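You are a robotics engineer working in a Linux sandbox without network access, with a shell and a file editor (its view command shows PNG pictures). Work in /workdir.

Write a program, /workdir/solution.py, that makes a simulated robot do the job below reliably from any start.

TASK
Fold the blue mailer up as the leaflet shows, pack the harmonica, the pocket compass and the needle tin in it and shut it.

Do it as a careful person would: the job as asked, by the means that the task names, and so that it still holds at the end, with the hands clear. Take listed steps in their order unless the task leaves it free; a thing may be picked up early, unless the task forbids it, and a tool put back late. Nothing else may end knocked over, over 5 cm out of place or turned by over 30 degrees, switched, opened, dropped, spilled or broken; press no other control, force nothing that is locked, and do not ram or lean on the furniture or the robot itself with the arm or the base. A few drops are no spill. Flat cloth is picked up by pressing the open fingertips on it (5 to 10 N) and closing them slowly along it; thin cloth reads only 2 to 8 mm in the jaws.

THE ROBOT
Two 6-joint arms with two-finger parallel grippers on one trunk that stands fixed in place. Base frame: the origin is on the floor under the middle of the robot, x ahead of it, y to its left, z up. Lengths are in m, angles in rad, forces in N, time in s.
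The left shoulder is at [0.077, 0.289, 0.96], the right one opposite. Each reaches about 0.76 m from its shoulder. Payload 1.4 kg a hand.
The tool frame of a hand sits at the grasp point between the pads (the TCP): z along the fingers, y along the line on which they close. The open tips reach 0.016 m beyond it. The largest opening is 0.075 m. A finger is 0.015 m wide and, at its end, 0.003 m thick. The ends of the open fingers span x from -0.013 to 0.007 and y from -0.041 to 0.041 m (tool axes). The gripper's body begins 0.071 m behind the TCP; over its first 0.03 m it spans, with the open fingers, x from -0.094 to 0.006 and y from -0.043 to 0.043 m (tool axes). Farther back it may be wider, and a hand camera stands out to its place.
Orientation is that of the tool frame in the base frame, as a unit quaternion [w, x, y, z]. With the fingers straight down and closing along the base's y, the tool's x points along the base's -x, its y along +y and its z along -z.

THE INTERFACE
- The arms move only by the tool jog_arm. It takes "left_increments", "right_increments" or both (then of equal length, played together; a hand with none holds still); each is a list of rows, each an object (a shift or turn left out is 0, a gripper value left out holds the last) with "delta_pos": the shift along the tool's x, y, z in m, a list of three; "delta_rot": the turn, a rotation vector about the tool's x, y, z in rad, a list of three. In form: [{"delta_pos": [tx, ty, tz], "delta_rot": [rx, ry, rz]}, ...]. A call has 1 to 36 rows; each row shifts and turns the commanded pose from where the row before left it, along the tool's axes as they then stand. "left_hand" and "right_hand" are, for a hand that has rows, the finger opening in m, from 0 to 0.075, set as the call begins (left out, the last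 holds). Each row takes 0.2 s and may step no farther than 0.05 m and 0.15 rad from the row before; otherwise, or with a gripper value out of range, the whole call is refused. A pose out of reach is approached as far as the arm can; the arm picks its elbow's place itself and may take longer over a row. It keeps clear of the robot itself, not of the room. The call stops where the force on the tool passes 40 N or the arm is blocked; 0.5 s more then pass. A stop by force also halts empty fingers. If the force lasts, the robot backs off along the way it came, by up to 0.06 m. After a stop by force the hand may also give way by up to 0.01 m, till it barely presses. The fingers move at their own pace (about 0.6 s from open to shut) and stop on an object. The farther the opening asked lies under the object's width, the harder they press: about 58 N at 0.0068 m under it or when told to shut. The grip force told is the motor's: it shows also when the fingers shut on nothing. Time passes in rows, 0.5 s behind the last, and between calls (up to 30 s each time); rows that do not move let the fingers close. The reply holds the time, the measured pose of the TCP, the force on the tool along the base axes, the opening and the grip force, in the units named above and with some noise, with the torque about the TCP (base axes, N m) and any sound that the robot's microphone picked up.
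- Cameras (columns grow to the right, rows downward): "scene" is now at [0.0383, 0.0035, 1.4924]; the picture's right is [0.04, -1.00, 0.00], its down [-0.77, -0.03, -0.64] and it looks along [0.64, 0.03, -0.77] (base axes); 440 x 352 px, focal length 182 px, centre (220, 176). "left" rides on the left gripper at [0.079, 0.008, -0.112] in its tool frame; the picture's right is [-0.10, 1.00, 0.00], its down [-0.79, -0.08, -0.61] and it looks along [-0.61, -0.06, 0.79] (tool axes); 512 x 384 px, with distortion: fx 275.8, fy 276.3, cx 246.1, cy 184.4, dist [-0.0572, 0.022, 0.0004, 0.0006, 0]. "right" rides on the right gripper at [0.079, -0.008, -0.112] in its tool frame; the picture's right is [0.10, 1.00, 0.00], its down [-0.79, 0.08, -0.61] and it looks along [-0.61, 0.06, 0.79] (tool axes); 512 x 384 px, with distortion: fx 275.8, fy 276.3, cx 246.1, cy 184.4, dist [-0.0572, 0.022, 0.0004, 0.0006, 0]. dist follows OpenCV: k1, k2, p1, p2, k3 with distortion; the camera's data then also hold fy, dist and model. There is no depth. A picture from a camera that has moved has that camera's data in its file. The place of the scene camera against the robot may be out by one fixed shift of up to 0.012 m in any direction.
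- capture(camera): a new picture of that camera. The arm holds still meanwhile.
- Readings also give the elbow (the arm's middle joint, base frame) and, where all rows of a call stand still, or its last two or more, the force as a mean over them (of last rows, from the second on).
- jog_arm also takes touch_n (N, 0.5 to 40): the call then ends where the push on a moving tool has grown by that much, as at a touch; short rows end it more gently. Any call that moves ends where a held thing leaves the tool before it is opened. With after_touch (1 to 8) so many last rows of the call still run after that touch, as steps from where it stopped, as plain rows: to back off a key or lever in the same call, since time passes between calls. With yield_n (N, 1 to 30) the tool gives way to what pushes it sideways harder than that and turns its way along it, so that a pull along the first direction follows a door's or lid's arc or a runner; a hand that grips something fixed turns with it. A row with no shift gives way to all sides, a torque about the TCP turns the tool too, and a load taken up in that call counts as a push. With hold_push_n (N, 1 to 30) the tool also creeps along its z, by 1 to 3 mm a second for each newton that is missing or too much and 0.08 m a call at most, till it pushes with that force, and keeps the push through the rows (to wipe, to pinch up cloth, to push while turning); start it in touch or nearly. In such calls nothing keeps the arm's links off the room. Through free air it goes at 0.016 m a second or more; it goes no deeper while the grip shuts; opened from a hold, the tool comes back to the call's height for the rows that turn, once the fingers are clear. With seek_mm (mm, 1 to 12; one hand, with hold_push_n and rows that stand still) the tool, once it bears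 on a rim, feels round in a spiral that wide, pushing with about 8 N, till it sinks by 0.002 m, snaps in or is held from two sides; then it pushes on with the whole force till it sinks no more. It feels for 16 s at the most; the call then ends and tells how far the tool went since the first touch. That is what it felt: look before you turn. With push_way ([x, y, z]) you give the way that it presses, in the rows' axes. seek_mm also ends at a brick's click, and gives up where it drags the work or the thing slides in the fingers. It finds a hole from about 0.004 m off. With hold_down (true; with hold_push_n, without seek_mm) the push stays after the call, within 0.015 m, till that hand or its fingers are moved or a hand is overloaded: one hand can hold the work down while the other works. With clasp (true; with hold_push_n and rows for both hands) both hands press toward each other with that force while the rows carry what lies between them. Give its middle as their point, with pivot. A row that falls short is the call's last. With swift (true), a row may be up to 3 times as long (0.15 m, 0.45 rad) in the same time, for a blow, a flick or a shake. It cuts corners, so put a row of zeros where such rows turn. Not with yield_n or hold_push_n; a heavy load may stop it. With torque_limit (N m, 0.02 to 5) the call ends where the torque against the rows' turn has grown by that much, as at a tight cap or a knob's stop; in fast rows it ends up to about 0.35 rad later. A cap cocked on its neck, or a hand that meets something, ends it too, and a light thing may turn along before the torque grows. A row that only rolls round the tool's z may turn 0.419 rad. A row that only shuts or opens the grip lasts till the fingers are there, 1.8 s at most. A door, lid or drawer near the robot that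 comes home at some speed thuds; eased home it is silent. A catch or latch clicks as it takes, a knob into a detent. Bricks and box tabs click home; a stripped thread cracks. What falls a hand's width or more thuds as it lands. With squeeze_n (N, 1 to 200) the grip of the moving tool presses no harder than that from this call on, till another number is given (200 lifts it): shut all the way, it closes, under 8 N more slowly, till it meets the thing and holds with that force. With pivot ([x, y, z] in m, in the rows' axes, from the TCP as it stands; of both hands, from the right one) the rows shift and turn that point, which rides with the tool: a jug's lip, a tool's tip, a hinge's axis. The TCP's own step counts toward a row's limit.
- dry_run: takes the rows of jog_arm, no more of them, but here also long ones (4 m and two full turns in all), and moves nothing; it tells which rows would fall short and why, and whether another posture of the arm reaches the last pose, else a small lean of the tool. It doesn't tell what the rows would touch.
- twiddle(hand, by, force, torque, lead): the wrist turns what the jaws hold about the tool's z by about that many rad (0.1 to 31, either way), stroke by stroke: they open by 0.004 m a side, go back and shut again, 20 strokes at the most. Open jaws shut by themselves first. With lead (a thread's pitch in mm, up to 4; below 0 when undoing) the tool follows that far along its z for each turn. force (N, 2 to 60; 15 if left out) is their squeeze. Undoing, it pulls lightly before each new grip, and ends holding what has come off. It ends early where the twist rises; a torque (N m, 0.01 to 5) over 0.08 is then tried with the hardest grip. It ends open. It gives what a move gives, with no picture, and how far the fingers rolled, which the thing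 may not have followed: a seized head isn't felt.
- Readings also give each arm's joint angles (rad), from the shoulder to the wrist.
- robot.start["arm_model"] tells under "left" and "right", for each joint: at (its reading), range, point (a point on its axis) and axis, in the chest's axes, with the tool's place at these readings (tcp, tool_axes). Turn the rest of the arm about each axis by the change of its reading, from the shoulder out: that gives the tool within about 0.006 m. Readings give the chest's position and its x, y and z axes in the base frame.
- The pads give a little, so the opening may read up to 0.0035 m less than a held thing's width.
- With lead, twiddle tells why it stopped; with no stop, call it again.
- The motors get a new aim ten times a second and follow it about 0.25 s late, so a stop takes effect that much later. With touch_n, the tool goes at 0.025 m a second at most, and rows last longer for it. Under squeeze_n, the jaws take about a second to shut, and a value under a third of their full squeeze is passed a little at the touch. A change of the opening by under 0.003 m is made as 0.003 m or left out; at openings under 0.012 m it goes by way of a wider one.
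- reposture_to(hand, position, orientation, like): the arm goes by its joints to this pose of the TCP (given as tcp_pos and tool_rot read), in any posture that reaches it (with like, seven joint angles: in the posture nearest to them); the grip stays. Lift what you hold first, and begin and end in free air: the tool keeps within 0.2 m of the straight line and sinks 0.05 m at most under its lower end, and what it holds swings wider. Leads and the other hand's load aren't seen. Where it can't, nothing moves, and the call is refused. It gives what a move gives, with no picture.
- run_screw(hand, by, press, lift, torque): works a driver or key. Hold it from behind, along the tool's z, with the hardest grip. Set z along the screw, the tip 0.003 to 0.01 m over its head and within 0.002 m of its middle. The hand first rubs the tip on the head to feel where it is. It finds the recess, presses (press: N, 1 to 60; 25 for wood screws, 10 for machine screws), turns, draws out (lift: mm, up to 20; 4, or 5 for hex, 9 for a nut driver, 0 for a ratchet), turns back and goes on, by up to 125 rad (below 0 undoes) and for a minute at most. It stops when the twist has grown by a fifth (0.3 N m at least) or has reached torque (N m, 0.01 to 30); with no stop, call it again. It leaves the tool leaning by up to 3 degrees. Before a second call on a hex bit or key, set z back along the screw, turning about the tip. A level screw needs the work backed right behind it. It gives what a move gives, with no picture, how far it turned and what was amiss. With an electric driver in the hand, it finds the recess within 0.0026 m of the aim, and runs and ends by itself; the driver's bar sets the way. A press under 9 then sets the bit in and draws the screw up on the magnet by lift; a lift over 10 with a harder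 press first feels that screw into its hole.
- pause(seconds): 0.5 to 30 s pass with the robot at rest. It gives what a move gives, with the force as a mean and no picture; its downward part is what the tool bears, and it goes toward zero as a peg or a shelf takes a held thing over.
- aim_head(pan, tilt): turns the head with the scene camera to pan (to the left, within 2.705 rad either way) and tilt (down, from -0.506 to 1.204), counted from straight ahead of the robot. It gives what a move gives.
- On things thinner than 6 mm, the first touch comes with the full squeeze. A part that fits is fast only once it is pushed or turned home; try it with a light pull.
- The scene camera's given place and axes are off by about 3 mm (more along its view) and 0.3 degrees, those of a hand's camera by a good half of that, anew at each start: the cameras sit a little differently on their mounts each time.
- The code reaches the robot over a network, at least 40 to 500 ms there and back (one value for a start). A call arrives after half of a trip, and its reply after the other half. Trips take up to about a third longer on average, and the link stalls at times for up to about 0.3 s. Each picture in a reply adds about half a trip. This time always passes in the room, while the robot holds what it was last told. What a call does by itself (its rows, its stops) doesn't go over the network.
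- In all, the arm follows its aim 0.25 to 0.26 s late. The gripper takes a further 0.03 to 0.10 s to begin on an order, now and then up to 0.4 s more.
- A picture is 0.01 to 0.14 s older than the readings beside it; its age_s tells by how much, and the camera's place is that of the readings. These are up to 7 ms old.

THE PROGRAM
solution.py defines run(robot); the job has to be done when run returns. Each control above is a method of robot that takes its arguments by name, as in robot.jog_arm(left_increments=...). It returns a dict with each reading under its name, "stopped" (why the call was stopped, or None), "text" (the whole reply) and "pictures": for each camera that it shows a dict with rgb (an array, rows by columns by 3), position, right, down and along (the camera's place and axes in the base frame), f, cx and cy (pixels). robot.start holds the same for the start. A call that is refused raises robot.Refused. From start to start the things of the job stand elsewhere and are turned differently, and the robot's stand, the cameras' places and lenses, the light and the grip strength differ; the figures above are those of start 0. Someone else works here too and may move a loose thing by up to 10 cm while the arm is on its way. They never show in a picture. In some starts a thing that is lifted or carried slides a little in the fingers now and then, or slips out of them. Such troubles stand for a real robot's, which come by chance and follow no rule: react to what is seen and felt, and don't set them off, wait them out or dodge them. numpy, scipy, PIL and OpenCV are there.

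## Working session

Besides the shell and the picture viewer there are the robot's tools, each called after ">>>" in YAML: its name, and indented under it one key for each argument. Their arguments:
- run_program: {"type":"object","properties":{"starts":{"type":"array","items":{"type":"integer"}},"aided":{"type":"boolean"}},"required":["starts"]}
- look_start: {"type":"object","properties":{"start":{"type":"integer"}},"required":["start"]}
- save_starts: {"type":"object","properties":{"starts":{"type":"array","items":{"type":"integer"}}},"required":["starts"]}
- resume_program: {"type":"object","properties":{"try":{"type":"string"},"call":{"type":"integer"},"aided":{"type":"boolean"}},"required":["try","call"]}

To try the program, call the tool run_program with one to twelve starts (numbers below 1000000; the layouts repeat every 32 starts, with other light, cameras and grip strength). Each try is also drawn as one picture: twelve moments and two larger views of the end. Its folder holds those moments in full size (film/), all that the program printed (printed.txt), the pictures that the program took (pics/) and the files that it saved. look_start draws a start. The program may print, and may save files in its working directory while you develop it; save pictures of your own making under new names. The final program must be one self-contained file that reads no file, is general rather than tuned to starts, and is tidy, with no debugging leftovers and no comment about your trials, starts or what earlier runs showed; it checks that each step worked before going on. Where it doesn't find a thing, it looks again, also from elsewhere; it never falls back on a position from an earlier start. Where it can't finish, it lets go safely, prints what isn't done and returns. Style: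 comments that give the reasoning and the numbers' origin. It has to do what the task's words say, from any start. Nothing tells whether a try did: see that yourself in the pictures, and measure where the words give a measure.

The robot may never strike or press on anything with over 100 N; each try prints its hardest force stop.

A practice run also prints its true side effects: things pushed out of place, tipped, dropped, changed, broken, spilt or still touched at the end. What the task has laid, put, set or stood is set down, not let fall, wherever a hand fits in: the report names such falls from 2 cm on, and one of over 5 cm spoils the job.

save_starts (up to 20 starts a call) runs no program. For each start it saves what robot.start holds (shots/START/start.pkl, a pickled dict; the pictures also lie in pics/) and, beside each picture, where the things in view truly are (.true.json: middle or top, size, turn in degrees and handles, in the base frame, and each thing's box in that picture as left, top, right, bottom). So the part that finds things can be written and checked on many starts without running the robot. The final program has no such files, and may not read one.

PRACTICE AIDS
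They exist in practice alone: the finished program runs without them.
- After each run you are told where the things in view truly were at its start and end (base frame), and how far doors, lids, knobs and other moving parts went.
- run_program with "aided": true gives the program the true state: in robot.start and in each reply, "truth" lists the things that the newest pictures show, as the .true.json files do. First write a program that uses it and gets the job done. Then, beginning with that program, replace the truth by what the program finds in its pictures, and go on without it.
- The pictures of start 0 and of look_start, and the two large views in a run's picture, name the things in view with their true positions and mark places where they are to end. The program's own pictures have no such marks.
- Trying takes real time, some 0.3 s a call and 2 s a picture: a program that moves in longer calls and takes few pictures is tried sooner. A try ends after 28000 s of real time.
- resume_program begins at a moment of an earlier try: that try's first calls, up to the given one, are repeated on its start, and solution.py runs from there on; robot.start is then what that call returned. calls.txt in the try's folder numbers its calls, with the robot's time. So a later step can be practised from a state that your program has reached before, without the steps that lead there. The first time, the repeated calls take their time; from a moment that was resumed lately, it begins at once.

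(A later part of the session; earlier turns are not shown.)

```bash
cd /workdir && cat dev/p_fold.py
```

```text
class Folder(Placer):
    """The hands' moves on the mailer. Card springs back by over a third of a bend, so each crease is bent to about
    145 degrees and held there to stay near 90."""

    def approach(self, arm, aim, tip, opening, loose=()):
        """Hover at the pose that aim() gives and measure the mailer from there, until the two agree."""
        for _ in range(3):
            pos, rot = aim()
            self.travel(arm, pos, rot, tip, opening)
            self.body.settle(arm, within=3 * MM, rounds=1)
            self.measure(None, *self.arms, loose=loose)
            if np.linalg.norm(aim()[0] - pos) < 0.015:
                break

    # ---- holding the mailer

    def hold(self, arm, spot, panel='floor', lean=35, pitch=10, force=21, brace=5, via=(0, 0, 0.07)):
        """Press the shut fingers on a level panel, braced against the other hand's push."""
        body, tip, level = self.body, (5, 3 * arm.side, 14), self.box.folds.copy()

        def place():
            return self.box.folded(level).point((*spot, CARD / 2), panel) + CARD / 2 * MM * UP

        self.aside(body.other(arm))
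        self.approach(arm, lambda: (place() + self.box.way(via), self.hand(arm, lean, pitch)), tip, 0)
        point = place()
        body.follow(Way(arm, tip).to(point + 0.012 * UP, self.hand(arm, lean, pitch), speed=0.02))
        body.settle(arm, within=2 * MM, rounds=2)
        body.follow(Way(arm, tip).to(point, speed=0.005).to(push=-force * UP - brace * arm.side * self.hand(arm)[:, 1], rows=4))

    def unhold(self, arm, via=(0, 0, 0.08)):
        self.body.follow(Way(arm, arm.tip / MM).by(-arm.lag()[:3] * (1, 1, 0), push=np.zeros(6), rows=3).by(self.box.way(via), speed=0.015))

    def pinch(self, arm, name, grip, opening, folds):
        """Take a panel by its faces, coming in along the fingers. The jaws set the creases to these folds.
        grip(mailer) gives the pose."""
        def hover():
            pos, rot = grip(self.box.folded(folds))
            return pos - 0.075 * rot[:, 2], rot

        self.aside(self.body.other(arm))
        self.approach(arm, hover, TIP, opening)
        self.box = self.box.folded(folds)
        pos, rot = grip(self.box)
        self.body.follow(Way(arm, TIP).to(pos - 0.06 * rot[:, 2], rot, speed=0.012))
        self.body.settle(arm, within=2 * MM, rounds=2)
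        self.body.follow(Way(arm, TIP).to(pos, speed=0.012))
        self.close_on(arm, name)

    def close_on(self, arm, name):
        """Shut gently, in two steps, and note where the hand sits on the panel."""
        thickness = 9 * MM if name == 'floor' else CARD * MM
        self.body.settle(arm, within=1.5 * MM, rounds=2)
        self.body.rest(arm, opening=thickness + 0.006)
        self.body.rest(arm, rows=3, opening=0)
        print('   pinch', name, arm.hand, '%.1f' % (arm.gap * 1e3))
        if not -0.002 < arm.gap - thickness < 0.002:
            raise Trouble('the %s hand has missed the %s' % (arm.hand, name))
        pos, rot = arm.pose(arm.q_aim, np.array(TIP) * MM)
        self.held = name, self.box.local(pos, name), self.box.frame(name)[0].T @ rot

    def pinch_front(self, arm):
        """Take the standing front wall from above, the hand leaning away along it."""
        tilt = rot_x(-30 * arm.side) @ rot_z(-90 * arm.side) @ DOWN
        self.pinch(arm, FRONT, lambda box: (box.point((-90, 45 * arm.side, CARD / 2), FRONT), rot_z(box.yaw) @ tilt), 0.036, {FRONT: 90})

    def pinch_tuck(self, arm):
        """Take the tuck flap from above. That holds the lid, leaning back a little so that its wings clear the sides."""
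        tilt = rot_y(-10) @ rot_x(-30 * arm.side) @ rot_z(-90 * arm.side) @ DOWN
        self.pinch(arm, TUCK, lambda box: (box.point((232, 35 * arm.side, CARD / 2), TUCK), rot_z(box.yaw) @ tilt), 0.06, {LID: -6, TUCK: 16})

    def pinch_side(self, arm):
        self.pinch(arm, 'floor', lambda box: (box.point((-5, 85 * arm.side, 32)), self.hand(arm, 0, 28)), 0.04, {})

    def pinch_ear(self, arm):
        """Take the folded back ear from above and bear down on it, which sets the back wall upright."""
        name = arm.hand + ' back ear'

        def grip(box):
            rot = box.frame(name)[0] @ box.folded({BACK: 90}).frame(name)[0].T @ self.hand(arm, 0, 40)
            return box.point((82, 115 * arm.side, CARD / 2), name), rot

        self.pinch(arm, name, grip, 0.036, {name: 90})
        self.carry(arm, self.box.sweep([BACK], [self.box.folds[BACK]], [90.1], step=4))

    def carry(self, arm, states, weight=0.0):
        """Take the pinched panel through these states of the mailer, bearing down on it with a weight (N)."""
        (name, spot, rot), way = self.held, Way(arm, TIP)
        for box in states:
            way.to(box.point(spot, name), box.frame(name)[0] @ rot, push=-weight * UP)
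        self.body.follow(way)
        self.box = states[-1]

    def move_to(self, arm, place):
        start, end = self.box.state()[:3], np.array(place)
        count = int(max(abs(end - start)[2] / 3, np.linalg.norm((end - start)[:2]) / 0.01)) + 2
        self.carry(arm, [self.box.moved(*at) for at in np.linspace(start, end, count)])
        self.body.settle(arm, within=1.5 * MM, rounds=3)

    def press_down(self, arm):
        self.body.follow(Way(arm, TIP).to(push=-12 * UP, rows=3))

    def roll_box(self, arm, angle):
        """Tip the pinched mailer about the edge of its floor on the holder's side."""
        name, spot, rot = self.held
        edge, spin = self.box.point((0, 88 * arm.side, 0)), turn(self.box.way((1, 0, 0)), -angle * arm.side * DEG)
        pos, rot = edge + spin @ (self.box.point(spot, name) - edge), spin @ self.box.frame(name)[0] @ rot
        self.body.follow(Way(arm, TIP).to(push=np.zeros(6), rows=2).to(pos + angle * MM * UP, rot, rows=4))
        self.body.settle(arm, within=1.5 * MM, rounds=2)

    # ---- bending creases

    def lift(self, arm, name, spot, moment, end_on=12.0):
        """Start a flat flap: a pad presses end-on against its cut edge and carries it up to 44 degrees by friction.
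        The first 21 degrees of a bend are elastic; the crease's moment (N m) grows over them."""
        body, panel, gap = self.body, PANELS[name], 30
        tip, spot = (1, gap / 2 * arm.side, 14), np.array([*spot, 0.0])
        radius = (spot - panel.hinge) @ panel.outward * MM
        self.approach(arm, lambda: (self.box.point(spot + 10 * panel.outward, name) + 0.06 * UP, self.hand(arm, 8)), tip, gap * MM)
        box, rot = self.box, self.hand(arm, 8)
        start, outward = box.point(spot, name), box.way(panel.outward, name)
        body.follow(Way(arm, tip).to(start + 0.007 * (outward + UP), rot, speed=0.015))
        body.settle(arm, within=2 * MM, rounds=2)
        body.follow(Way(arm, tip).to(start + 0.005 * outward, push=-3 * UP, speed=0.004).to(start, push=-3 * UP - 5 * outward, rows=3)
                    .to(push=-3 * UP - end_on * outward, rows=3).to(push=-end_on * outward, rows=2))

        def station(fold, share):
            bent = box.folded({name: fold})
            along, normal = bent.way(panel.outward, name), bent.way(UP, name)
            return bent.point(spot, name), rot, normal * share * moment / radius - end_on * along, [normal]

        finger, rest = Finger(arm, tip, [7]), box.folds[name]
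        if self.steer({finger: [station(fold, min(1, (fold - rest) / 21)) for fold in np.arange(rest + 2, 45, 2)]}, 3, astray=0.022):
            self.steer({finger: [station(44 - 21 * s, 1 - s) for s in np.linspace(0.2, 1, 5)]}, 5)
        self.box = box.folded({name: 12})
        body.follow(Way(arm, tip).to(push=np.zeros(3), rows=3).by(0.025 * self.box.way(panel.outward, name), speed=0.01).by(0.04 * UP, speed=0.02))

    def tilt_up(self, arm, name, spot, angle, pitch=8, seconds=0, holder=None):
        """Slide one finger's pad under a flap's edge and raise it. Where the flap lies flat, the hand that holds the
        mailer tips it for that moment."""
        body, gap, panel = self.body, 40, PANELS[name]
        tip = (3, gap / 2 * arm.side, 16)

        def under(out):
            point = self.box.point((*spot, 0), name) + out * self.box.way(panel.outward)
            return np.r_[point[:2], TABLE + 0.006 if holder else max(TABLE + 0.004, point[2] - 0.008)]

        self.approach(arm, lambda: (under(0.04) + 0.05 * UP, self.hand(arm, 53, pitch)), tip, gap * MM)
        box, outward = self.box, self.box.way(panel.outward)
        if holder:
            self.roll_box(holder, 5)
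        body.follow(Way(arm, tip).to(under(0.033), self.hand(arm, 53, pitch), speed=0.012))
        body.settle(arm, within=1.5 * MM, rounds=2)
        body.follow(Way(arm, tip).to(under(0.008), speed=0.005))
        if holder:
            self.roll_box(holder, 0)
            self.press_down(holder)

        def station(fold):
            bent = box.folded({name: fold})
            normal, along = bent.way(UP, name), bent.way(panel.outward, name)
            return bent.point((*spot, 0), name), self.hand(arm, np.interp(fold, (0, 120), (53, 38)), pitch), 3 * normal, [normal, along]

        self.bend(Finger(arm, tip, (9, 2.5)), station, box.folds[name], angle, seconds, 0.65 * angle)
        body.follow(Way(arm, tip).to(station(0.4 * angle)[0] + 0.01 * outward, push=np.zeros(6), speed=0.008).by(0.035 * outward, speed=0.01))
        self.box = box.folded({name: 0.6 * (angle - 9)})

    def bend(self, finger, station, first, angle, seconds, back_to):
        """Push a flap to an angle, hold it, and go back with it so that it doesn't snap."""
        self.steer({finger: [station(fold) for fold in np.r_[np.arange(first, angle, 5), [angle] * 6]]})
        if seconds:
            self.robot.pause(seconds=seconds)
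        self.steer({finger: [station(fold) for fold in np.arange(angle, back_to, -6)]})

    def scoop(self, arm, name, spot, pitch=22, opening=0.026):
        """Take a low flap by its faces: the lower finger goes under its edge and lifts it into line with the jaws."""
        body, panel = self.body, PANELS[name]

        def under(out):
            raised = self.box.folded({name: max(self.box.folds[name], 36)})
            along, normal = -raised.way(panel.outward, name), raised.way(UP, name)
            across = cross(normal, along)
            rot = np.array([across, normal, along]).T * (np.array([1, 1, 1]) if across[0] < 0 else np.array([-1, -1, 1]))
            point = self.box.point((*spot, 0), name) + out * self.box.way(panel.outward, panel.parent)
            point[2] = max(TABLE + 0.007, point[2] - 0.008)
            return point + opening / 2 * normal, rot @ rot_y(-pitch)

        self.approach(arm, lambda: (under(0.046)[0] + 0.05 * UP, under(0)[1]), TIP, opening)
        body.follow(Way(arm, TIP).to(*under(0.036), speed=0.012))
        body.settle(arm, within=2 * MM, rounds=2)
        body.follow(Way(arm, TIP).to(under(0.006)[0], speed=0.006))
        self.box = self.box.folded({name: max(self.box.folds[name], 36)})
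        body.follow(Way(arm, TIP).to(self.box.point((*spot, CARD / 2), name), speed=0.005))
        self.close_on(arm, name)

    def raise_lid(self, arm):
        """Lift the back wall by the far end of the lid; a light pull along the lid keeps the creases between straight."""
        self.scoop(arm, TUCK, (253, 0))
        box, (_, spot, rot), chain = self.box, self.held, (BACK, LID, TUCK)

        def station(bent, pull):
            return (bent.point(spot, TUCK), bent.frame(TUCK)[0] @ rot, bent.way((pull, 0, 0), LID),
                    [bent.way(UP, LID), np.r_[0, 0, 0, bent.way((0, 1, 0))]])

        finger, start = Finger(arm, TIP, (10, 0.6)), [box.folds[name] for name in chain]
        self.steer({finger: [station(bent, 1) for bent in box.sweep(chain, start, (start[0] + 15, 8, 14), (80, 8, 7), step=4)]})
        self.robot.pause(seconds=5)
        self.steer({finger: [station(bent, 0) for bent in box.sweep(chain, (80, 8, 7), (45, 2, 17), step=4)]})
        self.let_go(arm)
        self.box = box.folded({BACK: 40, LID: 0, TUCK: 17})

    def push_wall(self, arm, name, v, angle, last_lean, pitch):
        """Reach in under a wall that is raised a little, and push it over with the shut fingertips."""
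        body, tip, outward = self.body, (3, -2 * arm.side, 16), PANELS[name].outward
        spot = 99.5 * outward + (0, v, 0)

        def station(fold):
            bent = self.box.folded({name: fold})
            normal, along = bent.way(UP, name), bent.way(outward, name)
            return (bent.point(spot, name), self.hand(arm, np.interp(fold, (70, 120), (56, last_lean)), pitch),
                    normal * np.clip((fold - self.box.folds[name] + 8) / 12, 0, 4), [normal, along])

        def ahead(out, up=0.0):
            pos, rot = station(max(16, self.box.folds[name] - 25))[:2]
            return pos + self.box.way(out * outward + up * UP), rot

        far = np.interp(self.box.folds[name], (40, 80), (0.17, 0.05)) if name == BACK else 0.03   # clear of the lid
        self.approach(arm, lambda: ahead(far + 0.03, 0.02), tip, 0, loose=[name])
        if self.box.folds[name] < 15:
            raise Trouble('the %s lies too low to reach under it' % name)
        body.follow(Way(arm, tip).to(*ahead(far, 0.008 * (name == BACK)), speed=0.012))
        body.settle(arm, within=2 * MM, rounds=2)
        body.follow(Way(arm, tip).to(*ahead(0), speed=0.008))
        self.bend(Finger(arm, tip, (9, 2.5)), station, max(20, self.box.folds[name] - 20), angle, 15, 95)
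        body.follow(Way(arm, tip).to(station(70)[0] + self.box.way(0.03 * outward), push=np.zeros(6), speed=0.008))
        # Near the end of the bend, the ears meet the flat side walls and are bent back a little.
        self.box = self.box.folded({name: 86, **{ear: -14 for ear in CREASES if PANELS[ear].parent == name and ear.endswith('ear')}})

    def push_flap(self, arm, name):
        """Bend an ear or a wing of the lid in with the shut fingertips."""
        body, tip, panel = self.body, (1, 0, 11), PANELS[name]
        u, v, angle, pitch, force = {FRONT: (-72, 123, 140, 15, 1.0), BACK: (72, 123, 138, 24, 1.0), LID: (172, 119, 159, 40, 1.6)}[panel.parent]

        def station(fold):
            bent = self.box.folded({name: fold})
            normal = bent.way(UP, name)
            return (bent.point((u, v * arm.side, -4), name), self.hand(arm, 52, np.interp(fold, (90, 140), (27, pitch))),
                    normal * np.clip(fold / 12, 0, force), [normal, bent.way(panel.outward, name)])

        def beside(fold, out, up):
            pos, rot = station(fold)[:2]
            return pos + self.box.way((0, out * arm.side, up)), rot

        first = self.box.folds[name] - 20
        self.approach(arm, lambda: beside(first, 0.045, 0.035), tip, 0)
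        body.follow(Way(arm, tip).to(*beside(first, 0, 0), speed=0.012))
        body.settle(arm, within=2 * MM, rounds=2)
        self.bend(Finger(arm, tip, (5, 2.5)), station, first + 6, angle, 12, 75)
        body.follow(Way(arm, tip).to(station(60)[0], push=np.zeros(6), speed=0.008).to(beside(60, 0.05, 0.03)[0], speed=0.012))
        self.box = self.box.folded({name: 84})

    def roll_in(self, arm):
        """One finger sweeps the side over its ears and down inside, both squeeze it double, and the palm between
        them presses on its top until the tabs are in the floor."""
        body, side, gap, pitch = self.body, arm.side, 50, 48
        tip = (4, -side * gap / 2, 15)

        def station(v, w, lean, force, slope):
            normal, along = (self.box.way((0, side * np.sin(a * DEG), -np.cos(a * DEG))) for a in (slope, slope - 90))
            return self.box.point((26, side * v, w)), self.hand(arm, lean, pitch), force * normal, [normal, along]

        # The path (v, w, lean, force, slope of the card) follows the inner wall's end as it swings in.
        keys = [(88.3 + 108 * np.cos(a * DEG), 108 * np.sin(a * DEG), 52, 1.5 * min(1, (a - 30) / 40), a - 180) for a in range(30, 91, 5)]
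        path = np.array([(88, 108, 52, 3, -90), (70, 102, 50, 3, -68), (55, 91, 45, 3, -45), (47, 78, 34, 3, -22),
                         (44.7, 66, 25, 3, 0), (42, 50, 15, 3, 20), (42, 33, 6, 3, 35)])
        keys += list(np.linspace(path[:-1], path[1:], 5, axis=1)[:, 1:].reshape(-1, 5))
        self.approach(arm, lambda: (station(*keys[0])[0] + self.box.way((0, 0.04 * side, 0.01)), station(*keys[0])[1]), tip, gap * MM,
                      loose=[arm.hand + ' outer wall'])
        if self.box.folds[arm.hand + ' outer wall'] < 20:
            raise Trouble('the %s side has not come up' % arm.hand)
        box, stations = self.box, [station(*key) for key in keys]
        body.follow(Way(arm, tip).to(*stations[0][:2], speed=0.01))
        body.settle(arm, within=2 * MM, rounds=2)
        self.steer({Finger(arm, tip, (9, 2.5)): stations + stations[-1:] * 4})
        tip, rot = (4, 0, 15), self.hand(arm, 0, pitch)
        body.follow(Way(arm, tip).to(box.point((26, side * 72, 28)), rot, push=-2 * UP, rows=3), openings={arm: 0.036})
        body.follow(Way(arm, tip).to(box.point((26, side * 82, 22)), push=-1 * UP, rows=3), openings={arm: 0.022})
        clicked = self.seat(arm, pitch)
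        self.let_go(arm, back=0.09)
        self.box = box.folded({arm.hand + name: 90 for name in (' outer wall', ' wall top', ' inner wall')})
        return clicked

    def seat(self, arm, pitch):
        body, box, side, tip, palm = self.body, self.box, arm.side, (4, 0, 15), (6, 0, -71)
        body.heard = ''
        for twist in (0.6, 1.0, 0.4):
            torque = box.way((side * twist, 0, 0))
            body.follow(Way(arm, tip).to(box.point((26, side * 85, 20)), self.hand(arm, 0, pitch), push=np.zeros(6), rows=3))
            body.rest(arm, rows=3, opening=0)
            body.follow(Way(arm, tip).to(push=np.r_[-8 * UP, torque], rows=3))
            body.rest(arm, rows=1)
            body.rest(arm, rows=3, opening=0.012)
            body.follow(Way(arm, palm).to(box.point((-39, side * 84, 66)), self.hand(arm, -2, pitch), speed=0.004).to(push=np.r_[-22 * UP, torque], rows=3))
            body.rest(arm, rows=3)
            if 'click' in body.heard:
                return True
        return False

    def bend_tuck(self, arm):
        """Bend the pinched tuck flap forward as far as the wrist can follow; 10 N keep the mailer from sliding."""
        chain = (LID, TUCK)
        self.press_down(arm)
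        self.carry(arm, self.box.sweep(chain, (-6, 16), (-12, 88), step=3), weight=10)
        WATCH(self, {Finger(arm, TIP, [0]): 0}, 0)
        self.robot.pause(seconds=5)
        self.carry(arm, self.box.sweep(chain, (-12, 88), (-5, 50), step=3), weight=6)

    def close_lid(self, arm, tuck=121):
        """Straddle the corner between lid and tuck flap: the front finger pushes the flap down, the jaws carry the
        corner as a wedge into the mailer, and the rear finger presses the lid home. The flap passes the front wall
        from 107 degrees on; bent beyond 130 it would no longer press on that wall, which is what holds the lid."""
        body, v, chain = self.body, 15 * arm.side, (LID, TUCK)

        def hand(pitch):
            return rot_z(self.box.yaw) @ rot_y(-pitch) @ rot_x(-20 * arm.side) @ rot_z(-90 * arm.side) @ DOWN

        def on_tuck(bent, force):
            normal = bent.way(UP, TUCK)
            return bent.point((214.1 + np.interp(bent.folds[TUCK], (50, 110), (37, 44)), v, 0), TUCK), hand(1), force * normal, [normal, bent.way((1, 0, 0), TUCK)]

        def wedge(fold):
            bent = self.box.folded({LID: fold, TUCK: tuck})
            normal = bent.way(UP, LID)
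            return bent.point((214.1 + 41, v, 0), TUCK), hand(1 + fold / 2), np.clip(fold / 10, 0, 1.5) * normal - UP, [normal, bent.way((1, 0, 0), LID)]

        def on_lid(fold, pitch, force):
            bent = self.box.folded({LID: fold})
            normal = bent.way(UP, LID)
            return bent.point((214.1 - 42, v, 0), LID), hand(pitch), force * normal, [normal, bent.way((1, 0, 0), LID)]

        def jaws(gap, side, station):
            finger.tip = (2, side * arm.side * gap / 2, 16)
            body.follow(finger.way([station] * 2), openings={arm: gap * MM})
            WATCH(self, {finger: 0}, gap)
            finger.make_up(station[3])

        finger = Finger(arm, (2, -arm.side * 26, 16), (3, 2.5))
        self.aside(body.other(arm))
        self.approach(arm, lambda: (on_tuck(self.box, 0)[0] + 0.04 * UP, hand(10)), finger.tip, 0.052)
        lid, first = (self.box.folds[name] for name in chain)
        body.follow(Way(arm, finger.tip).to(on_tuck(self.box, 0)[0] + 0.01 * UP, hand(1), speed=0.008))
        body.settle(arm, within=1.5 * MM, rounds=3)
        self.steer({finger: [on_tuck(bent, min(2.5, (bent.folds[TUCK] - first) / 8)) for bent in self.box.sweep(chain, (lid, first), (lid + 2, 90), (0, 110), step=4)]})
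        finger = Finger(arm, finger.tip, (6, 6))
        jaws(40, -1, wedge(2))
        self.steer({finger: [wedge(fold) for fold in range(4, 41, 3)]})
        self.box = self.box.folded({LID: 38, TUCK: tuck})
        self.measure(None, *self.arms, loose=[LID], doubt=10, shift=0.012)
        self.steer({finger: [wedge(fold) for fold in [40, *range(40, 62, 2)]]}, 1)
        self.steer({finger: [wedge(fold) for fold in (62, 65, 68, 68)]})
        for gap, pitch in ((48, 24), (54, 14), (66, 8)):
            jaws(gap, 1, on_lid(69, pitch, 2.5))
        self.steer({finger: [on_lid(fold, 8, 4) for fold in [*range(72, 94, 3), 94, 94]]})
        self.robot.pause(seconds=5)
        body.follow(Way(arm, finger.tip).by(0.06 * UP, push=np.zeros(3), speed=0.004))
        self.box = self.box.folded({LID: 90, TUCK: 90})

    def press_lid(self, arm):
        """Press the lid down near its front edge. Returns how high above the table the fingertips have come to rest."""
        self.box = self.box.folded({LID: 90, TUCK: 90})
        self.hold(arm, (190, 15 * arm.side), LID, lean=10, pitch=15, force=14, brace=0)
        self.robot.pause(seconds=10)
        height = arm.pose(tip=arm.tip)[0][2] - TABLE
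        self.unhold(arm)
        return height
```

```bash
cd /workdir && cat dev/m_work.py dev/q_job.py dev/x_util.py dev/e1.py dev/log.py
```

```text
TIP = (0, 0, 14)   # between the fingers' ends (mm, tool axes)
FLEX = 0.2 * MM    # how far the fingertips give per newton without the joints' readings showing it


class Finger:
    """A point of a hand (mm, tool axes) that pushes card along stations: (point, orientation, push, ways of yielding).
    It keeps the further push that was needed along each of these ways, up to the most given for it."""

    def __init__(self, arm, tip, most):
        self.arm, self.tip, self.most = arm, tip, np.array(most, float)
        self.extra = np.zeros(len(most))

    def way(self, stations=()):
        way = Way(self.arm, self.tip)
        for point, rot, push, ways in stations:
            push = six(push) + self.extra @ [six(w) for w in ways]
            way.to(point + FLEX * push[:3], rot, push=push)
        return way

    def make_up(self, ways):
        self.extra = np.clip(self.extra + 0.8 * self.arm.lacking(*ways), -self.most, self.most)


class Worker:
    """The robot at the table: what it knows of the scene, how it looks, and how it gets about."""

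    def __init__(self, robot):
        self.robot = robot
        self.body = Body(robot)
        self.left, self.right = self.arms = self.body.arms
        self.eyes = {arm: Camera(robot.start, arm.hand, arm) for arm in self.arms}
        self.eyes[None] = Camera(robot.start, 'scene')
        self.box = self.table = None
        self.things = things_to_pack()
        self.fast = set()   # creases that the folded sides hold

    # ---- getting about

    def obstacles(self, but=None, lowest=0.0):
        clouds = [np.zeros((1, 3))] + [thing.cloud() for thing in self.things if thing.pos is not None and thing is not but]
        clouds += [self.table.cloud] if self.table else []
        clouds = np.vstack(clouds + ([self.box.cloud()] if self.box else []))
        return cKDTree(clouds[(clouds[:, 2] > TABLE + lowest) | (clouds[:, 2] == 0)])

    @staticmethod
    def gaps(tree, balls):
        """How far balls are from these obstacles, and from the plate that the arms stand on."""
        plate = np.linalg.norm(np.maximum(balls[..., [0, 2]] - (0.153, 0.93), 0), axis=-1)
        return np.minimum(tree.query(balls[..., :3], distance_upper_bound=0.09)[0], plate) - balls[..., 3]

    def travel(self, arm, pos, rot, tip=(0, 0, 0), opening=None):
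        """Take a hand through free air to a pose. Where the direct way passes close by something, try detours
        that back out from the start and come in to the goal from above, from the side or from the robot."""
        tree, other, way = self.obstacles(), self.body.other(arm).balls(), Way(arm, tip)
        goal = arm.posture(pos, rot, way.tip)
        widest = max(arm.gap, opening or 0)
        ends, random = [(q, *arm.pose(q)) for q in (way.q, goal)], np.random.default_rng(0)

        def judge(shifts):
            postures = [arm.chain.solve(at + shift, axes, q, 0.05, rounds=6)[0] for (q, at, axes), shift in zip(ends, shifts) if shift.any()]
            balls = np.array([arm.balls(q, widest) for q in [way.q] + arm.between([way.q, *postures, goal])])
            gaps = np.minimum(self.gaps(tree, balls), balls[..., 2] - balls[..., 3] - TABLE + 0.008)
            gaps = np.minimum(gaps.min(1), [room_between(b, other) - 0.008 for b in balls])
            # 30 mm are wanted, as the hand trails its aim; near the ends, only as much as can be won there.
            rows = np.arange(len(gaps))
            lack = np.maximum(np.minimum(0.03, np.minimum(gaps[0] + 0.006 * rows, gaps[-1] + 0.006 * rows[::-1])) - gaps, 0)
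            return lack.max() + 0.1 * lack.sum() + 1e-4 * len(gaps), ((gaps > 0.004) | (lack < 0.004)).all(), shifts, postures + [goal]

        def detour(axes, most):
            return unit(random.random(4) ** 3 @ [-axes[:, 2], UP, (0, arm.side, 0), (-1, 0, 0)]) * random.uniform(0.03, most)

        best = judge(np.zeros((2, 3)))
        for attempt in range(300):
            if best[1] and best[0] < 0.007 + 2e-4 * attempt:
                break
            if attempt > 10 and attempt % 2:
                shifts = best[2] + random.normal(0, 0.03, (2, 3))
            else:
                shifts = np.array([detour(axes, min(0.3, 0.13 + 0.003 * attempt)) * (random.random() < 0.8) for _, _, axes in ends])
            best = min(best, judge(shifts), key=lambda judged: (not judged[1], judged[0]))
        else:
            raise Trouble('the %s hand finds no free way' % arm.hand)
        if attempt > 70: print('   travel', arm.hand, attempt, best[:2], caller())
        self.body.follow(way.through(best[3]), openings=None if opening is None else {arm: opening})

    def aside(self, *arms):
        """Out of the head's view of the table's middle, with the hand's camera turned to it."""
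        for arm in arms:
            pos = np.array([0.30, 0.33 * arm.side, 0.97])
            if np.linalg.norm(arm.pose(arm.q_aim)[0] - pos) > 0.005:
                self.travel(arm, pos, rot_z(-20 * arm.side) @ DOWN)

    def steer(self, tracks, chunk=2, astray=np.inf):
        """Take fingers along their stations together, making up for their lag after every few."""
        for first in range(0, len(next(iter(tracks.values()))), chunk):
            self.body.follow(*(finger.way(stations[first:first + chunk]) for finger, stations in tracks.items()))
            WATCH(self, tracks, first)
            for finger, stations in tracks.items():
                if np.linalg.norm(finger.arm.lag()[:3]) > astray:
                    return False
                finger.make_up(stations[first:first + chunk][-1][3])
        return True

    def ease(self, arm):
        """Stop pushing, where the hand now is."""
        self.body.follow(Way(arm, arm.tip / MM).by(-arm.lag()[:3], push=np.zeros(6), rows=2))

    def let_go(self, arm, opening=0.03, back=0.06):
        self.ease(arm)
        self.body.rest(arm, rows=2, opening=opening, squeeze_n=200)
        way = Way(arm)
        self.body.follow(way.by(-back * way.rot[:, 2], speed=0.015))

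    def hand(self, arm, lean=0.0, pitch=0.0):
        """A hand's orientation, square to the mailer: its wrist leans to its own side and pitches toward the robot."""
        return rot_z((self.box.yaw + 45) % 90 - 45) @ rot_x(-lean * arm.side) @ rot_y(-pitch) @ DOWN

    @staticmethod
    def bearing(arm, point):
        """Direction (degrees) and distance of a point from the arm's foot."""
        away = point[:2] - arm.chain.point[0, :2]
        return np.arctan2(away[1], away[0]) / DEG, np.linalg.norm(away)

    def outreach(self, arm, point):
        """Fingers down with the camera toward the arm's foot, pitched as far as the reach needs."""
        yaw, distance = self.bearing(arm, point)
        return rot_z(yaw) @ rot_y(-np.interp(distance, (0.40, 0.63, 0.72), (5, 42, 60))) @ DOWN

    # ---- looking

    def look(self, arm=None):
        camera = self.eyes[arm]
        return View(camera, self.robot.capture(camera=camera.name)['pictures'][camera.name], self.arms)

    def look_from(self, arm, pos, rot):
        self.travel(arm, np.array(pos), rot, opening=0.075)
        self.body.settle(arm, within=3 * MM, rounds=1)
        return self.look(arm)

    def look_over(self, arm):
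        """Three views from high up that together show this hand's half of the table."""
        return [self.look_from(arm, (x, y * arm.side, z), rot_z(yaw * arm.side) @ rot_y(-pitch) @ DOWN)
                for x, y, z, yaw, pitch in ((0.27, 0.30, 1.0, 12, -8), (0.42, 0.22, 1.0, -10, 12), (0.38, 0.32, 0.98, 18, 3))]

    def survey(self):
        """Find the flat blank, and use its known outline to calibrate the arms and the cameras."""
        for camera in self.eyes.values():
            camera.error = np.zeros(6)
        for arm in self.arms:
            arm.correct(np.zeros(12))
        self.aside(*self.arms)
        self.robot.aim_head(pan=0.0, tilt=1.05)
        views, high = [self.look()], []
        box, share = search_flat(views[0], (0.43, 0.0), 0.3, np.arange(-180, 180, 4))
        if share < 0.6:
            raise Trouble('no flat blue blank in sight')
        self.box = box = refine(box, views, doubts_of(0.02, 5), box, (8, 6, 4), slack=0)
        middle = box.point((45, 0, 0))
        for arm in self.arms:
            for x, y, z, yaw, pitch, lean in [(0.32, 0.14, 0.93, -35, 0, 0), (0.26, 0.05, 0.88, -15, 10, 0), (0.30, 0.0, 0.90, 0, 20, 25),
                                              (0.42, 0.16, 0.90, -80, 10, 0), (0.46, 0.14, 0.90, -100, 0, -15), (0.40, 0.14, 0.84, -90, 45, 0),
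                                              (0.36, 0.20, 0.84, -60, 25, 0), (0.36, 0.0, 0.84, 0, 10, 45), (0.30, -0.05, 0.95, 20, 10, 30)]:
                rot = rot_x(-lean * arm.side) @ rot_z(yaw * arm.side) @ rot_y(-pitch) @ DOWN
                pos = np.array([x + (middle[0] - 0.47) / 2, y * arm.side + middle[1] / 2, z])
                if arm.reaches(pos, rot):
                    views.append(self.look_from(arm, pos, rot))
                    align(views[-1], box)
            high += self.look_over(arm)
            self.aside(arm)
        box = calibrate(box, views)
        for view in high:
            view.place()
            mark_edges(view, box, 6)
        self.box = calibrate(box, views + high)
        misses = np.concatenate([view.miss for view in views[1:]])
        print('   calibration: median miss %.2f px, %d marks' % (np.median(np.abs(misses)), len(misses)))
        if np.median(np.abs(misses)) > 0.8:
            raise Trouble('the pictures of the blank do not agree')
        for arm in self.arms:
            tie_fingertips([view for view in views if view.camera.arm is arm])
        for view in views + high:
            view.place()
        return views[1:] + high

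    def measure(self, *arms, loose=(), doubt=24, shift=5 * MM):
        """Fit the mailer anew to pictures by these hands (None: the head). Loose creases may be far from where
        they are expected; if much wood is seen where the mailer should be, search farther."""
        views, prior = [self.look(arm) for arm in arms], self.box
        flat = {name for name in CREASES if prior.point(PANELS[name].outline, name)[:, 2].max() < TABLE + 0.001}
        creases = {name: doubt if name in loose else 0 if name in self.fast | flat else 6 if prior.folds[name] > 10 else 3 for name in CREASES}
        doubts = doubts_of(shift, shift / (2.5 * MM), creases)
        self.box = refine(scan(prior, views, doubts), views, doubts, prior)
        wood, covered = sum(view.misfit(self.box) for view in views)
        MEASURED(self, views, prior, doubts, wood / max(covered, 1))
        if wood > 0.1 * covered and shift < 0.05:
            self.box = prior
            self.measure(*dict.fromkeys((*arms, None)), loose=loose, doubt=doubt, shift=0.05)


class Job(Folder):
    """The steps of the leaflet. Each one ends with a check, and can be run again from what a failed try has left."""

    def fold_of(self, *names):
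        self.measure(None, *self.arms, loose=names, doubt=45)
        return self.box.folds[names[0]]

    def check(self, name, least):
        if self.fold_of(name) < least:
            raise Trouble('the %s stands at %.0f degrees only' % (name, self.box.folds[name]))

    def lay_out(self):
        self.clear_table()
        self.place_blank()

    def start_flap(self, holder, spot, panel, name, edge, moment):
        """Get a flat flap off the table, pressing harder on its edge with each try."""
        if self.box.folds[name] > 9:
            return
        self.hold(holder, spot, panel)
        for attempt in range(4):
            self.lift(self.body.other(holder), name, edge, moment, end_on=12 + attempt)
            if self.fold_of(name) > 9:
                return self.unhold(holder)
        raise Trouble('the %s does not come off the table' % name)

    def start_front(self):
        """Raise the front wall so far that the shut fingers get under it later, while the floor is easy to hold."""
        left, right = self.arms
        self.start_flap(left, (-5, 25), 'floor', FRONT, (-114.3, 25), 0.24)
        if self.box.folds[FRONT] <= 21:
            self.hold(left, (15, 25), force=18, brace=2)
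            self.tilt_up(right, FRONT, (-105, 25), 50)
            self.check(FRONT, 21)
            self.unhold(left)

    def fold_back(self):
        left, right = self.arms
        if self.box.folds[BACK] < 20:
            self.start_flap(right, (165, 0), LID, TUCK, (271.2, 0), 0.2)
        self.hold(right, (-20, 0), force=19, brace=0, lean=42)
        if self.box.folds[BACK] < 20:
            self.raise_lid(left)
        self.push_wall(left, BACK, 0, 148, 35, 10)
        self.unhold(right)
        self.check(BACK, 72)

    def fold_front(self):
        left, right = self.arms
        self.hold(left, (22, 36), force=20, brace=2, lean=-4, pitch=24, via=(-0.022, 0.01, 0.085))
        self.push_wall(right, FRONT, -22, 142, 56, 0)
        self.unhold(left, via=(-0.022, 0.01, 0.1))
        self.check(FRONT, 76)

    def fold_ears(self, arm):
        """The other hand turns the mailer's lid away from the robot, so that each hand has a side, and holds it."""
        holder = self.body.other(arm)
        self.pinch_front(holder)
        self.move_to(holder, self.lengthwise)
        self.press_down(holder)
        for name in (arm.hand + ' front ear', arm.hand + ' back ear'):
            if self.box.folds[name] < 60:
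                self.push_flap(arm, name)
                self.check(name, 55)
        self.let_go(holder)

    def fold_side(self, arm):
        holder, outer = self.body.other(arm), arm.hand + ' outer wall'
        if holder.hand + ' outer wall' in self.fast:
            self.pinch_side(holder)
            self.move_to(holder, self.lengthwise)
        else:
            self.pinch_ear(holder)
        self.press_down(holder)
        if self.box.folds[outer] < 25:
            self.tilt_up(arm, outer, (0, 203 * arm.side), 88, pitch=15, holder=holder)
        clicked = self.roll_in(arm)
        self.let_go(holder)
        self.check(outer, 78)
        if not clicked:
            raise Trouble('the %s side has not clicked home' % arm.hand)
        self.box = self.box.folded({name: 90 for name in (FRONT, BACK, arm.hand + ' front ear', arm.hand + ' back ear')})
        self.fast |= {arm.hand + name for name in (' outer wall', ' wall top', ' inner wall', ' front ear', ' back ear')}
        if holder.hand + ' outer wall' in self.fast:
            self.fast |= {FRONT, BACK}

    def put_in(self, thing, *place):
        """Pack a thing; first bring the mailer back if it has strayed from where both hands reach into it."""
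        self.aside(*self.arms)
        self.measure(None, *self.arms)
        away = self.box.state()[:3] - self.lengthwise
        if np.linalg.norm(away[:2]) > 0.03 or abs(away[2]) > 10:
            holder = self.left if away[1] > 0 else self.right
            self.pinch_side(holder)
            self.move_to(holder, self.lengthwise)
            self.let_go(holder, back=0.09)
            self.aside(holder)
            self.measure(None, *self.arms)
        self.pack(thing, *place)

    def fold_wing(self, arm, last):
        """While it holds the lid for the last wing, the other hand brings the mailer near and bends the tuck flap."""
        holder, name = self.body.other(arm), arm.hand + ' lid wing'
        self.pinch_tuck(holder)
        if self.box.folds[name] < 65:
            self.push_flap(arm, name)
            self.check(name, 65)
        if last:
            self.aside(arm)
            self.move_to(holder, (max(0.395, self.table.edge + 0.08), 0.08, 0))
            self.bend_tuck(holder)
        self.let_go(holder)

    def shut(self):
        if self.box.folds[LID] < 65:
            self.close_lid(self.left)
        height = self.press_lid(self.left)
        print('   lid height %.1f' % (height * 1e3))
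        self.aside(*self.arms)
        self.check(LID, 72)

    def steps(self):
        """What each step is to do, the creases that it works on, and the call."""
        (left, right), (harmonica, compass, tin) = self.arms, self.things
        return [('finding the blank and the things', [], self.take_stock),
                ('laying the blank out', [], self.lay_out),
                ('raising the front wall', [FRONT], self.start_front),
                ('folding the back wall', [BACK, LID, TUCK], self.fold_back),
                ('folding the front wall', [FRONT], self.fold_front),
                *(('folding the %s ears' % arm.hand, [arm.hand + ' front ear', arm.hand + ' back ear'], self.fold_ears, arm)
                  for arm in (right, left)),
                *(('rolling the %s side in' % arm.hand, [arm.hand + name for name in (' outer wall', ' wall top', ' inner wall')], self.fold_side, arm)
                  for arm in (right, left)),
                ('packing the harmonica', [], self.put_in, harmonica, 23, 0, 12, 19),
                ('packing the pocket compass', [], self.put_in, compass, -18, -26, 22),
                ('packing the needle tin', [], self.put_in, tin, -18, 30, 22),
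                ('folding the left lid wing', ['left lid wing'], self.fold_wing, left, False),
                ('folding the right lid wing and the tuck flap', ['right lid wing', TUCK], self.fold_wing, right, True),
                ('shutting the lid', [LID, TUCK], self.shut)]

    def withdraw(self):
        """Stop pushing, put down what is carried, let go of the card and take both hands away."""
        for arm in self.arms:
            arm.relax()
        self.body.rest(*self.arms, rows=3)
        if self.grip and self.holds(self.grip[1], self.grip[0]):
            self.put_away(self.box.cloud()[:, :2])
        self.grip = None
        for arm in self.arms:
            arm.load = Arm.load
            if arm.pose()[0][2] < TABLE + 0.2:
                with contextlib.suppress(Trouble):
                    self.let_go(arm, min(0.075, arm.gap + 0.016))
        self.aside(*self.arms)

    def insist(self, creases, step, *args):
        """Run a step; where it fails, withdraw, look at the mailer afresh and run it again, four times in all."""
        for attempt in range(4):
            try:
                if attempt and self.table:
                    self.measure(None, *self.arms, loose=creases, doubt=45, shift=0.05)
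                return step(*args)
            except (Trouble, self.robot.Refused) as error:
                trouble = error
                TROUBLED(error)
            for _ in range(2):
                with contextlib.suppress(Trouble, self.robot.Refused):
                    self.withdraw()
                    break
        raise Trouble(trouble)

import sys as _sys
np.set_printoptions(precision=1,suppress=True,linewidth=200)
SHOW=();VERBOSE=False;KEEP=True;WATCHING=None;_kept=[0]
def C(a): return np.cos(a*DEG)
def S(a): return np.sin(a*DEG)
def caller(skip=2,n=2):
    f=_sys._getframe(skip);who=[]
    while f and len(who)<n and f.f_code.co_name not in('main','run'):
        if f.f_code.co_name not in('approach','fold_of','<lambda>','measure','bend','steer','follow','rest','steps','dry','step','row'): who.append(f.f_code.co_name)
        f=f.f_back
    return '<'.join(who)
def show(arm,tag='',M=None):
    p,R=arm.pose(tip=arm.tip);Q=M.frame()[0].T if M else np.eye(3);lag=arm.lag()
    print(tag,arm.hand[0],'at',M.local(p) if M else p*1000,'lag',Q@lag[:3]*1000,Q@lag[3:]/DEG,'push',Q@arm.push[:3],'F',Q@arm.force,'gap %.1f'%(arm.gap*1000))
def short(k): return ''.join(w[0] for w in k.split())
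def tfolds(): return {t['name'][12:]:t['now'] for t in ROBOT.truth.values() if 'now' in t and t['name'].startswith('blue mailer ')}
def ang(*names):
    T={short(k):v for k,v in tfolds().items()}
    return ' '.join('%s=%.0f'%(n,T[n]) for n in (names or T) if n in T and (names or abs(T[n])>2))
def tmailer(M):
    m=ROBOT.truth['blue mailer']
    y=(m['yaw']+90-M.yaw+90)%180-90+M.yaw
    return Mailer(m['centre'][0],m['centre'][1],y,{**M.folds,**tfolds()})
def overlay(view,M,name=None,k=2):
    im=cv2.resize(view.rgb[:,:,::-1].copy(),None,fx=k,fy=k,interpolation=cv2.INTER_CUBIC)
    for n,p in PANELS.items():
        e=np.roll(p.outline,-1,axis=0)
        rim=np.concatenate([np.linspace(a,b,6,endpoint=False) for a,b in zip(p.outline,e)])
        px=view.project(M.point(rim+UP*CARD/2,n))
        cv2.polylines(im,[np.round((np.clip(px,-3e3,3e3)+.5)*k*8-4).astype(np.int32)],True,(0,255,255),1,cv2.LINE_AA,3)
    if view.marks is not None:
        for p in view.marks[2]: cv2.circle(im,tuple(np.round((p+.5)*k*8-4).astype(int).tolist()),10,(0,0,255),-1,cv2.LINE_AA,3)
    if view.camera.arm: im=im[::-1,::-1].copy()
    if name: cv2.imwrite(name,im)
    return im
def note(*a):
    with open('notes.txt','a') as o: print(ROBOT.n,*a,file=o)
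def MEASURED(J,views,prior,doubts,misfit):
    M=J.box
    if not ROBOT.truth:
        note('M',caller(),'%.0f %.0f %.1f'%(M.x*1e3,M.y*1e3,M.yaw),' '.join('%s=%.0f'%(short(k),v) for k,v in M.folds.items() if abs(v)>3),'misfit %.2f'%misfit)
        if KEEP: keep('m%04d'%ROBOT.n,dict(views=views,prior=prior,doubts=doubts,est=M,truth=None,who=caller()))
        return
    T=tmailer(M);off=getattr(J,'off',np.zeros(2));T=T.moved(T.x+off[0],T.y+off[1],T.yaw)
    e=M.state()-T.state();p=prior.state()-T.state()
    note('M',caller(),'err %.0f %.0f %.1f (prior %.0f %.0f %.1f)'%(e[0]*1e3,e[1]*1e3,e[2],p[0]*1e3,p[1]*1e3,p[2]),
         ' '.join('%s=%.0f%s'%(short(k),T.folds[k],'(%+.0f)'%d if abs(d)>2.5 else '') for k,d in zip(CREASES,e[3:]) if abs(T.folds[k])>3 or abs(d)>2.5),'misfit %.2f'%misfit)
    if KEEP: keep('m%04d'%ROBOT.n,dict(views=views,prior=prior,doubts=doubts,est=M,truth=T,who=caller()))
def WATCH(J,tracks,first):
    if not WATCHING or not any(w in caller(2,4) for w in WATCHING): return
    arm=list(tracks)[0].arm;J.look(arm);Q=J.box.frame()[0].T
    note('  w',first,ang(*SHOW),'box',(J.box.local(tmailer(J.box).point((0,0,0))+np.r_[J.off,0])[:2]).round(),'%.1f'%(ROBOT.truth['blue mailer']['centre'][2]*1e3-741),*['| at %s push %s lag %s'%(J.box.local(f.arm.pose(tip=f.arm.tip)[0]).round().astype(int),Q@f.arm.push[:3],(Q@f.arm.lag()[:3]*1e3).round().astype(int)) for f in tracks])
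NAMES='take_stock lay_out start_front fold_back fold_front right_ears left_ears right_side left_side harmonica compass tin left_wing right_wing shut'.split()
def steps(J,last=None):
    for i,(text,*step) in list(enumerate(J.steps()))[getattr(J,'done',0):]:
        name=NAMES[i];note('=====',name)
        J.insist(*step);J.done=i+1
        checkpoint(J,name)
        if name==last: break
def TROUBLED(e):
    t='%d trouble: %s @ %s'%(ROBOT.n,e,'<'.join('%s:%d'%(f.name,f.lineno) for f in _tb.extract_tb(e.__traceback__)[:0:-1]));note(t)
    import builtins;builtins.print(t[:150])
def IN_HAND(J,thing,view,score,ahead,pos,way):
    t=''
    if thing.name in ROBOT.truth: t='true %.1f z %.1f tilt %s'%((tthing(J,thing)[0]-pos[:2])@way[:2]*1e3,(ROBOT.truth[thing.name]['centre'][2]-pos[2])*1e3,ROBOT.truth[thing.name].get('tilt'))
    note('H',thing.name,'%.2f %.1f'%(score,ahead*1e3),t)
def IN_BOX(J,thing,view,score,seen,yaw):
    t=''
    if thing.name in ROBOT.truth: t='true %s'%tmailer(J.box).local(np.array(ROBOT.truth[thing.name]['centre']))
    note('B',thing.name,'%.2f'%score,J.box.local(np.r_[seen,TABLE])[:2],yaw,t)
    if KEEP: keep('b%04d'%ROBOT.n,dict(view=view,box=J.box,name=thing.name))
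CHEAT=False
def tthing(J,thing):
    t=ROBOT.truth[thing.name];pos=np.array(t['centre'][:2])+getattr(J,'off',0)
    if thing.round: return pos-0.003*rot_z(t['yaw']+90)[:2,0],wrap(t['yaw']+90)
    return pos,(t['yaw']+90)%180-90
_spot,_find=Packer.spot,Packer.find_things
def _spot2(J,arm,thing):
    J.before=thing.pos,thing.yaw;_spot(J,arm,thing)
    if thing.round and thing.pos is not None and thing.name in ROBOT.truth: note('   loop err',wrap(thing.yaw-tthing(J,thing)[1]))
def _find2(J,things,views,tints):
    _find(J,things,views,tints)
    if ROBOT.truth:
        if not hasattr(J,'off'): J.off=np.array([J.box.x,J.box.y])-ROBOT.truth['blue mailer']['centre'][:2];note('off',J.off*1e3)
        note('F',*[(short(t.name),None if t.pos is None else ((t.pos-tthing(J,t)[0])*1e3).round()) for t in things if t.name in ROBOT.truth])
    if KEEP: keep('f%04d'%ROBOT.n,dict(views=views,box=J.box,truth={t.name:tthing(J,t) for t in things if t.name in ROBOT.truth}))
    if CHEAT and ROBOT.truth:
        for t in things: t.pos,t.yaw=tthing(J,t)
Packer.spot,Packer.find_things=_spot2,_find2
def SPOTTED(J,thing,view,score,pos,yaw):
    T=tthing(J,thing) if thing.name in ROBOT.truth else None
    note('S',thing.name,'%.2f'%score,*(((pos-T[0])*1e3,0 if thing.round else round((yaw-T[1]+90)%180-90)) if T else (pos*1e3,yaw)))
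    if KEEP: keep('s%04d'%ROBOT.n,dict(view=view,box=J.box,name=thing.name,before=J.before,truth=T))
SHOW=('fw','bw','l','tf','llw','rlw')
_rest=Body.rest
def rest(s,*a,**k):
    _rest(s,*a,**k)
    if caller(2,1)=='seat' and ROBOT.truth:
        h=a[0].hand[0];JJ.look(a[0]);A=a[0];Q=JJ.box.frame()[0].T
        note('  r',k,' '.join('%s=%.1f'%(short(n),v) for n,v in tfolds().items() if short(n) in('fw','bw',*(h+x for x in('ow','wt','iw')))),'grip',A.grip,'gap %.1f'%(A.gap*1e3),JJ.box.local(A.pose(tip=np.array((4,0,15))*MM)[0]),'lean %.1f'%(np.arcsin((Q@A.pose()[1][:,1])[2])/DEG*A.side),'F',Q@A.force)
Body.rest=rest
def main(J):
    global JJ,WATCHING;JJ=J
    WATCHING=['close_lid'] if ROBOT.start.get('truth') else None
    steps(J)

import pickle as _pickle, base64 as _b64, zlib as _zlib, traceback as _tb
class Logged:
    """dev only: counts calls"""
    def __init__(s, robot, n=0):
        s.r = robot; s.start = robot.start; s.Refused = robot.Refused; s.n = n; s.last = robot.start; s.truth = {}
    def __getattr__(s, n):
        if n.startswith('__'): raise AttributeError(n)
        f = getattr(s.r, n)
        def g(**k):
            s.n += 1
            r = f(**k); s.last = r
            for t in r.get('truth', []): s.truth[t['name']] = t
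            if 'left_ft_force' in r:
                import sys
                f_ = sys._getframe(1); who = []
                while f_ and len(who) < 12:
                    if f_.f_code.co_name not in ('send', 'follow', 'run', '<genexpr>'): who.append('%s:%d' % (f_.f_code.co_name, f_.f_lineno))
                    if f_.f_code.co_name in ('main', 'work'): break
                    f_ = f_.f_back
                with open('log.txt', 'a') as o:
                    o.write('%d %.1f %s%s L%s %.1f R%s %.1f %s\n' % (s.n, r['t'], 'l' * ('left_increments' in k), 'r' * ('right_increments' in k), np.round(r['left_ft_force']).astype(int), r['left_finger_gap'] * 1e3,
                            np.round(r['right_ft_force']).astype(int), r['right_finger_gap'] * 1e3, '<'.join(who[:3])))
            return r
        return g
def _dump(o):
    if isinstance(o, (Arm, Body, Camera, Mailer, Chain, Job)) or type(o).__name__ in ('Thing',):
        return o
class _P(_pickle.Pickler):
    def persistent_id(s, o):
        if isinstance(o, Logged): return 'robot'
        if isinstance(o, type) and globals().get(o.__name__) is o and o.__module__ == __name__: return 'cls:' + o.__name__
class _U(_pickle.Unpickler):
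    def persistent_load(s, k):
        return s.robot if k == 'robot' else globals()[k[4:]]
def checkpoint(job, name):
    import io
    job.body.reply = None
    f = io.BytesIO(); _P(f).dump(job)
    n = job.body.robot.n
    open('state_%s.txt' % name, 'w').write('%d %s' % (n, _b64.b64encode(_zlib.compress(f.getvalue())).decode()))
    note('== checkpoint', name, 't', job.body.robot.last.get('t'))
def keep(name,obj):
    import io
    f=io.BytesIO();_P(f).dump(obj);open(name+'.pk','wb').write(f.getvalue())
def load(path):
    import io
    u=_U(io.BytesIO(open(path,'rb').read()));u.robot=None;return u.load()
def _gs(s):
    d={k:v for k,v in s.__dict__.items() if k not in('blueness','cardness','tints')};d['rgb']=cv2.imencode('.png',s.rgb)[1];d['hidden']=cv2.imencode('.png',s.hidden)[1];return d
def _ss(s,d):
    s.__dict__.update(d);s.rgb=cv2.imdecode(d['rgb'],1)
    if 'hidden' in d: s.hidden=cv2.imdecode(d['hidden'],0)
View.__getstate__=_gs;View.__setstate__=_ss
def run(robot):
    import io
    if RESUME:
        n, blob = RESUME.split()
        robot = Logged(robot, int(n))
        u = _U(io.BytesIO(_zlib.decompress(_b64.b64decode(blob)))); u.robot = robot
        job = u.load()
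    else:
        robot = Logged(robot); job = Job(robot)
    global ROBOT; ROBOT = robot
    global print
    import builtins;_print=builtins.print
    def print(*a,file=None,**k):
        if file is None: note(*a)
        else: _print(*a,file=file,**k)
    try: main(job)
    except Trouble as e:
        t='TROUBLE %s @ %s'%(e,'<'.join('%s:%d'%(f.name,f.lineno) for f in _tb.extract_tb(e.__traceback__)[:1:-1]));note(t);_print(t)
    else: _print('all steps done')
```

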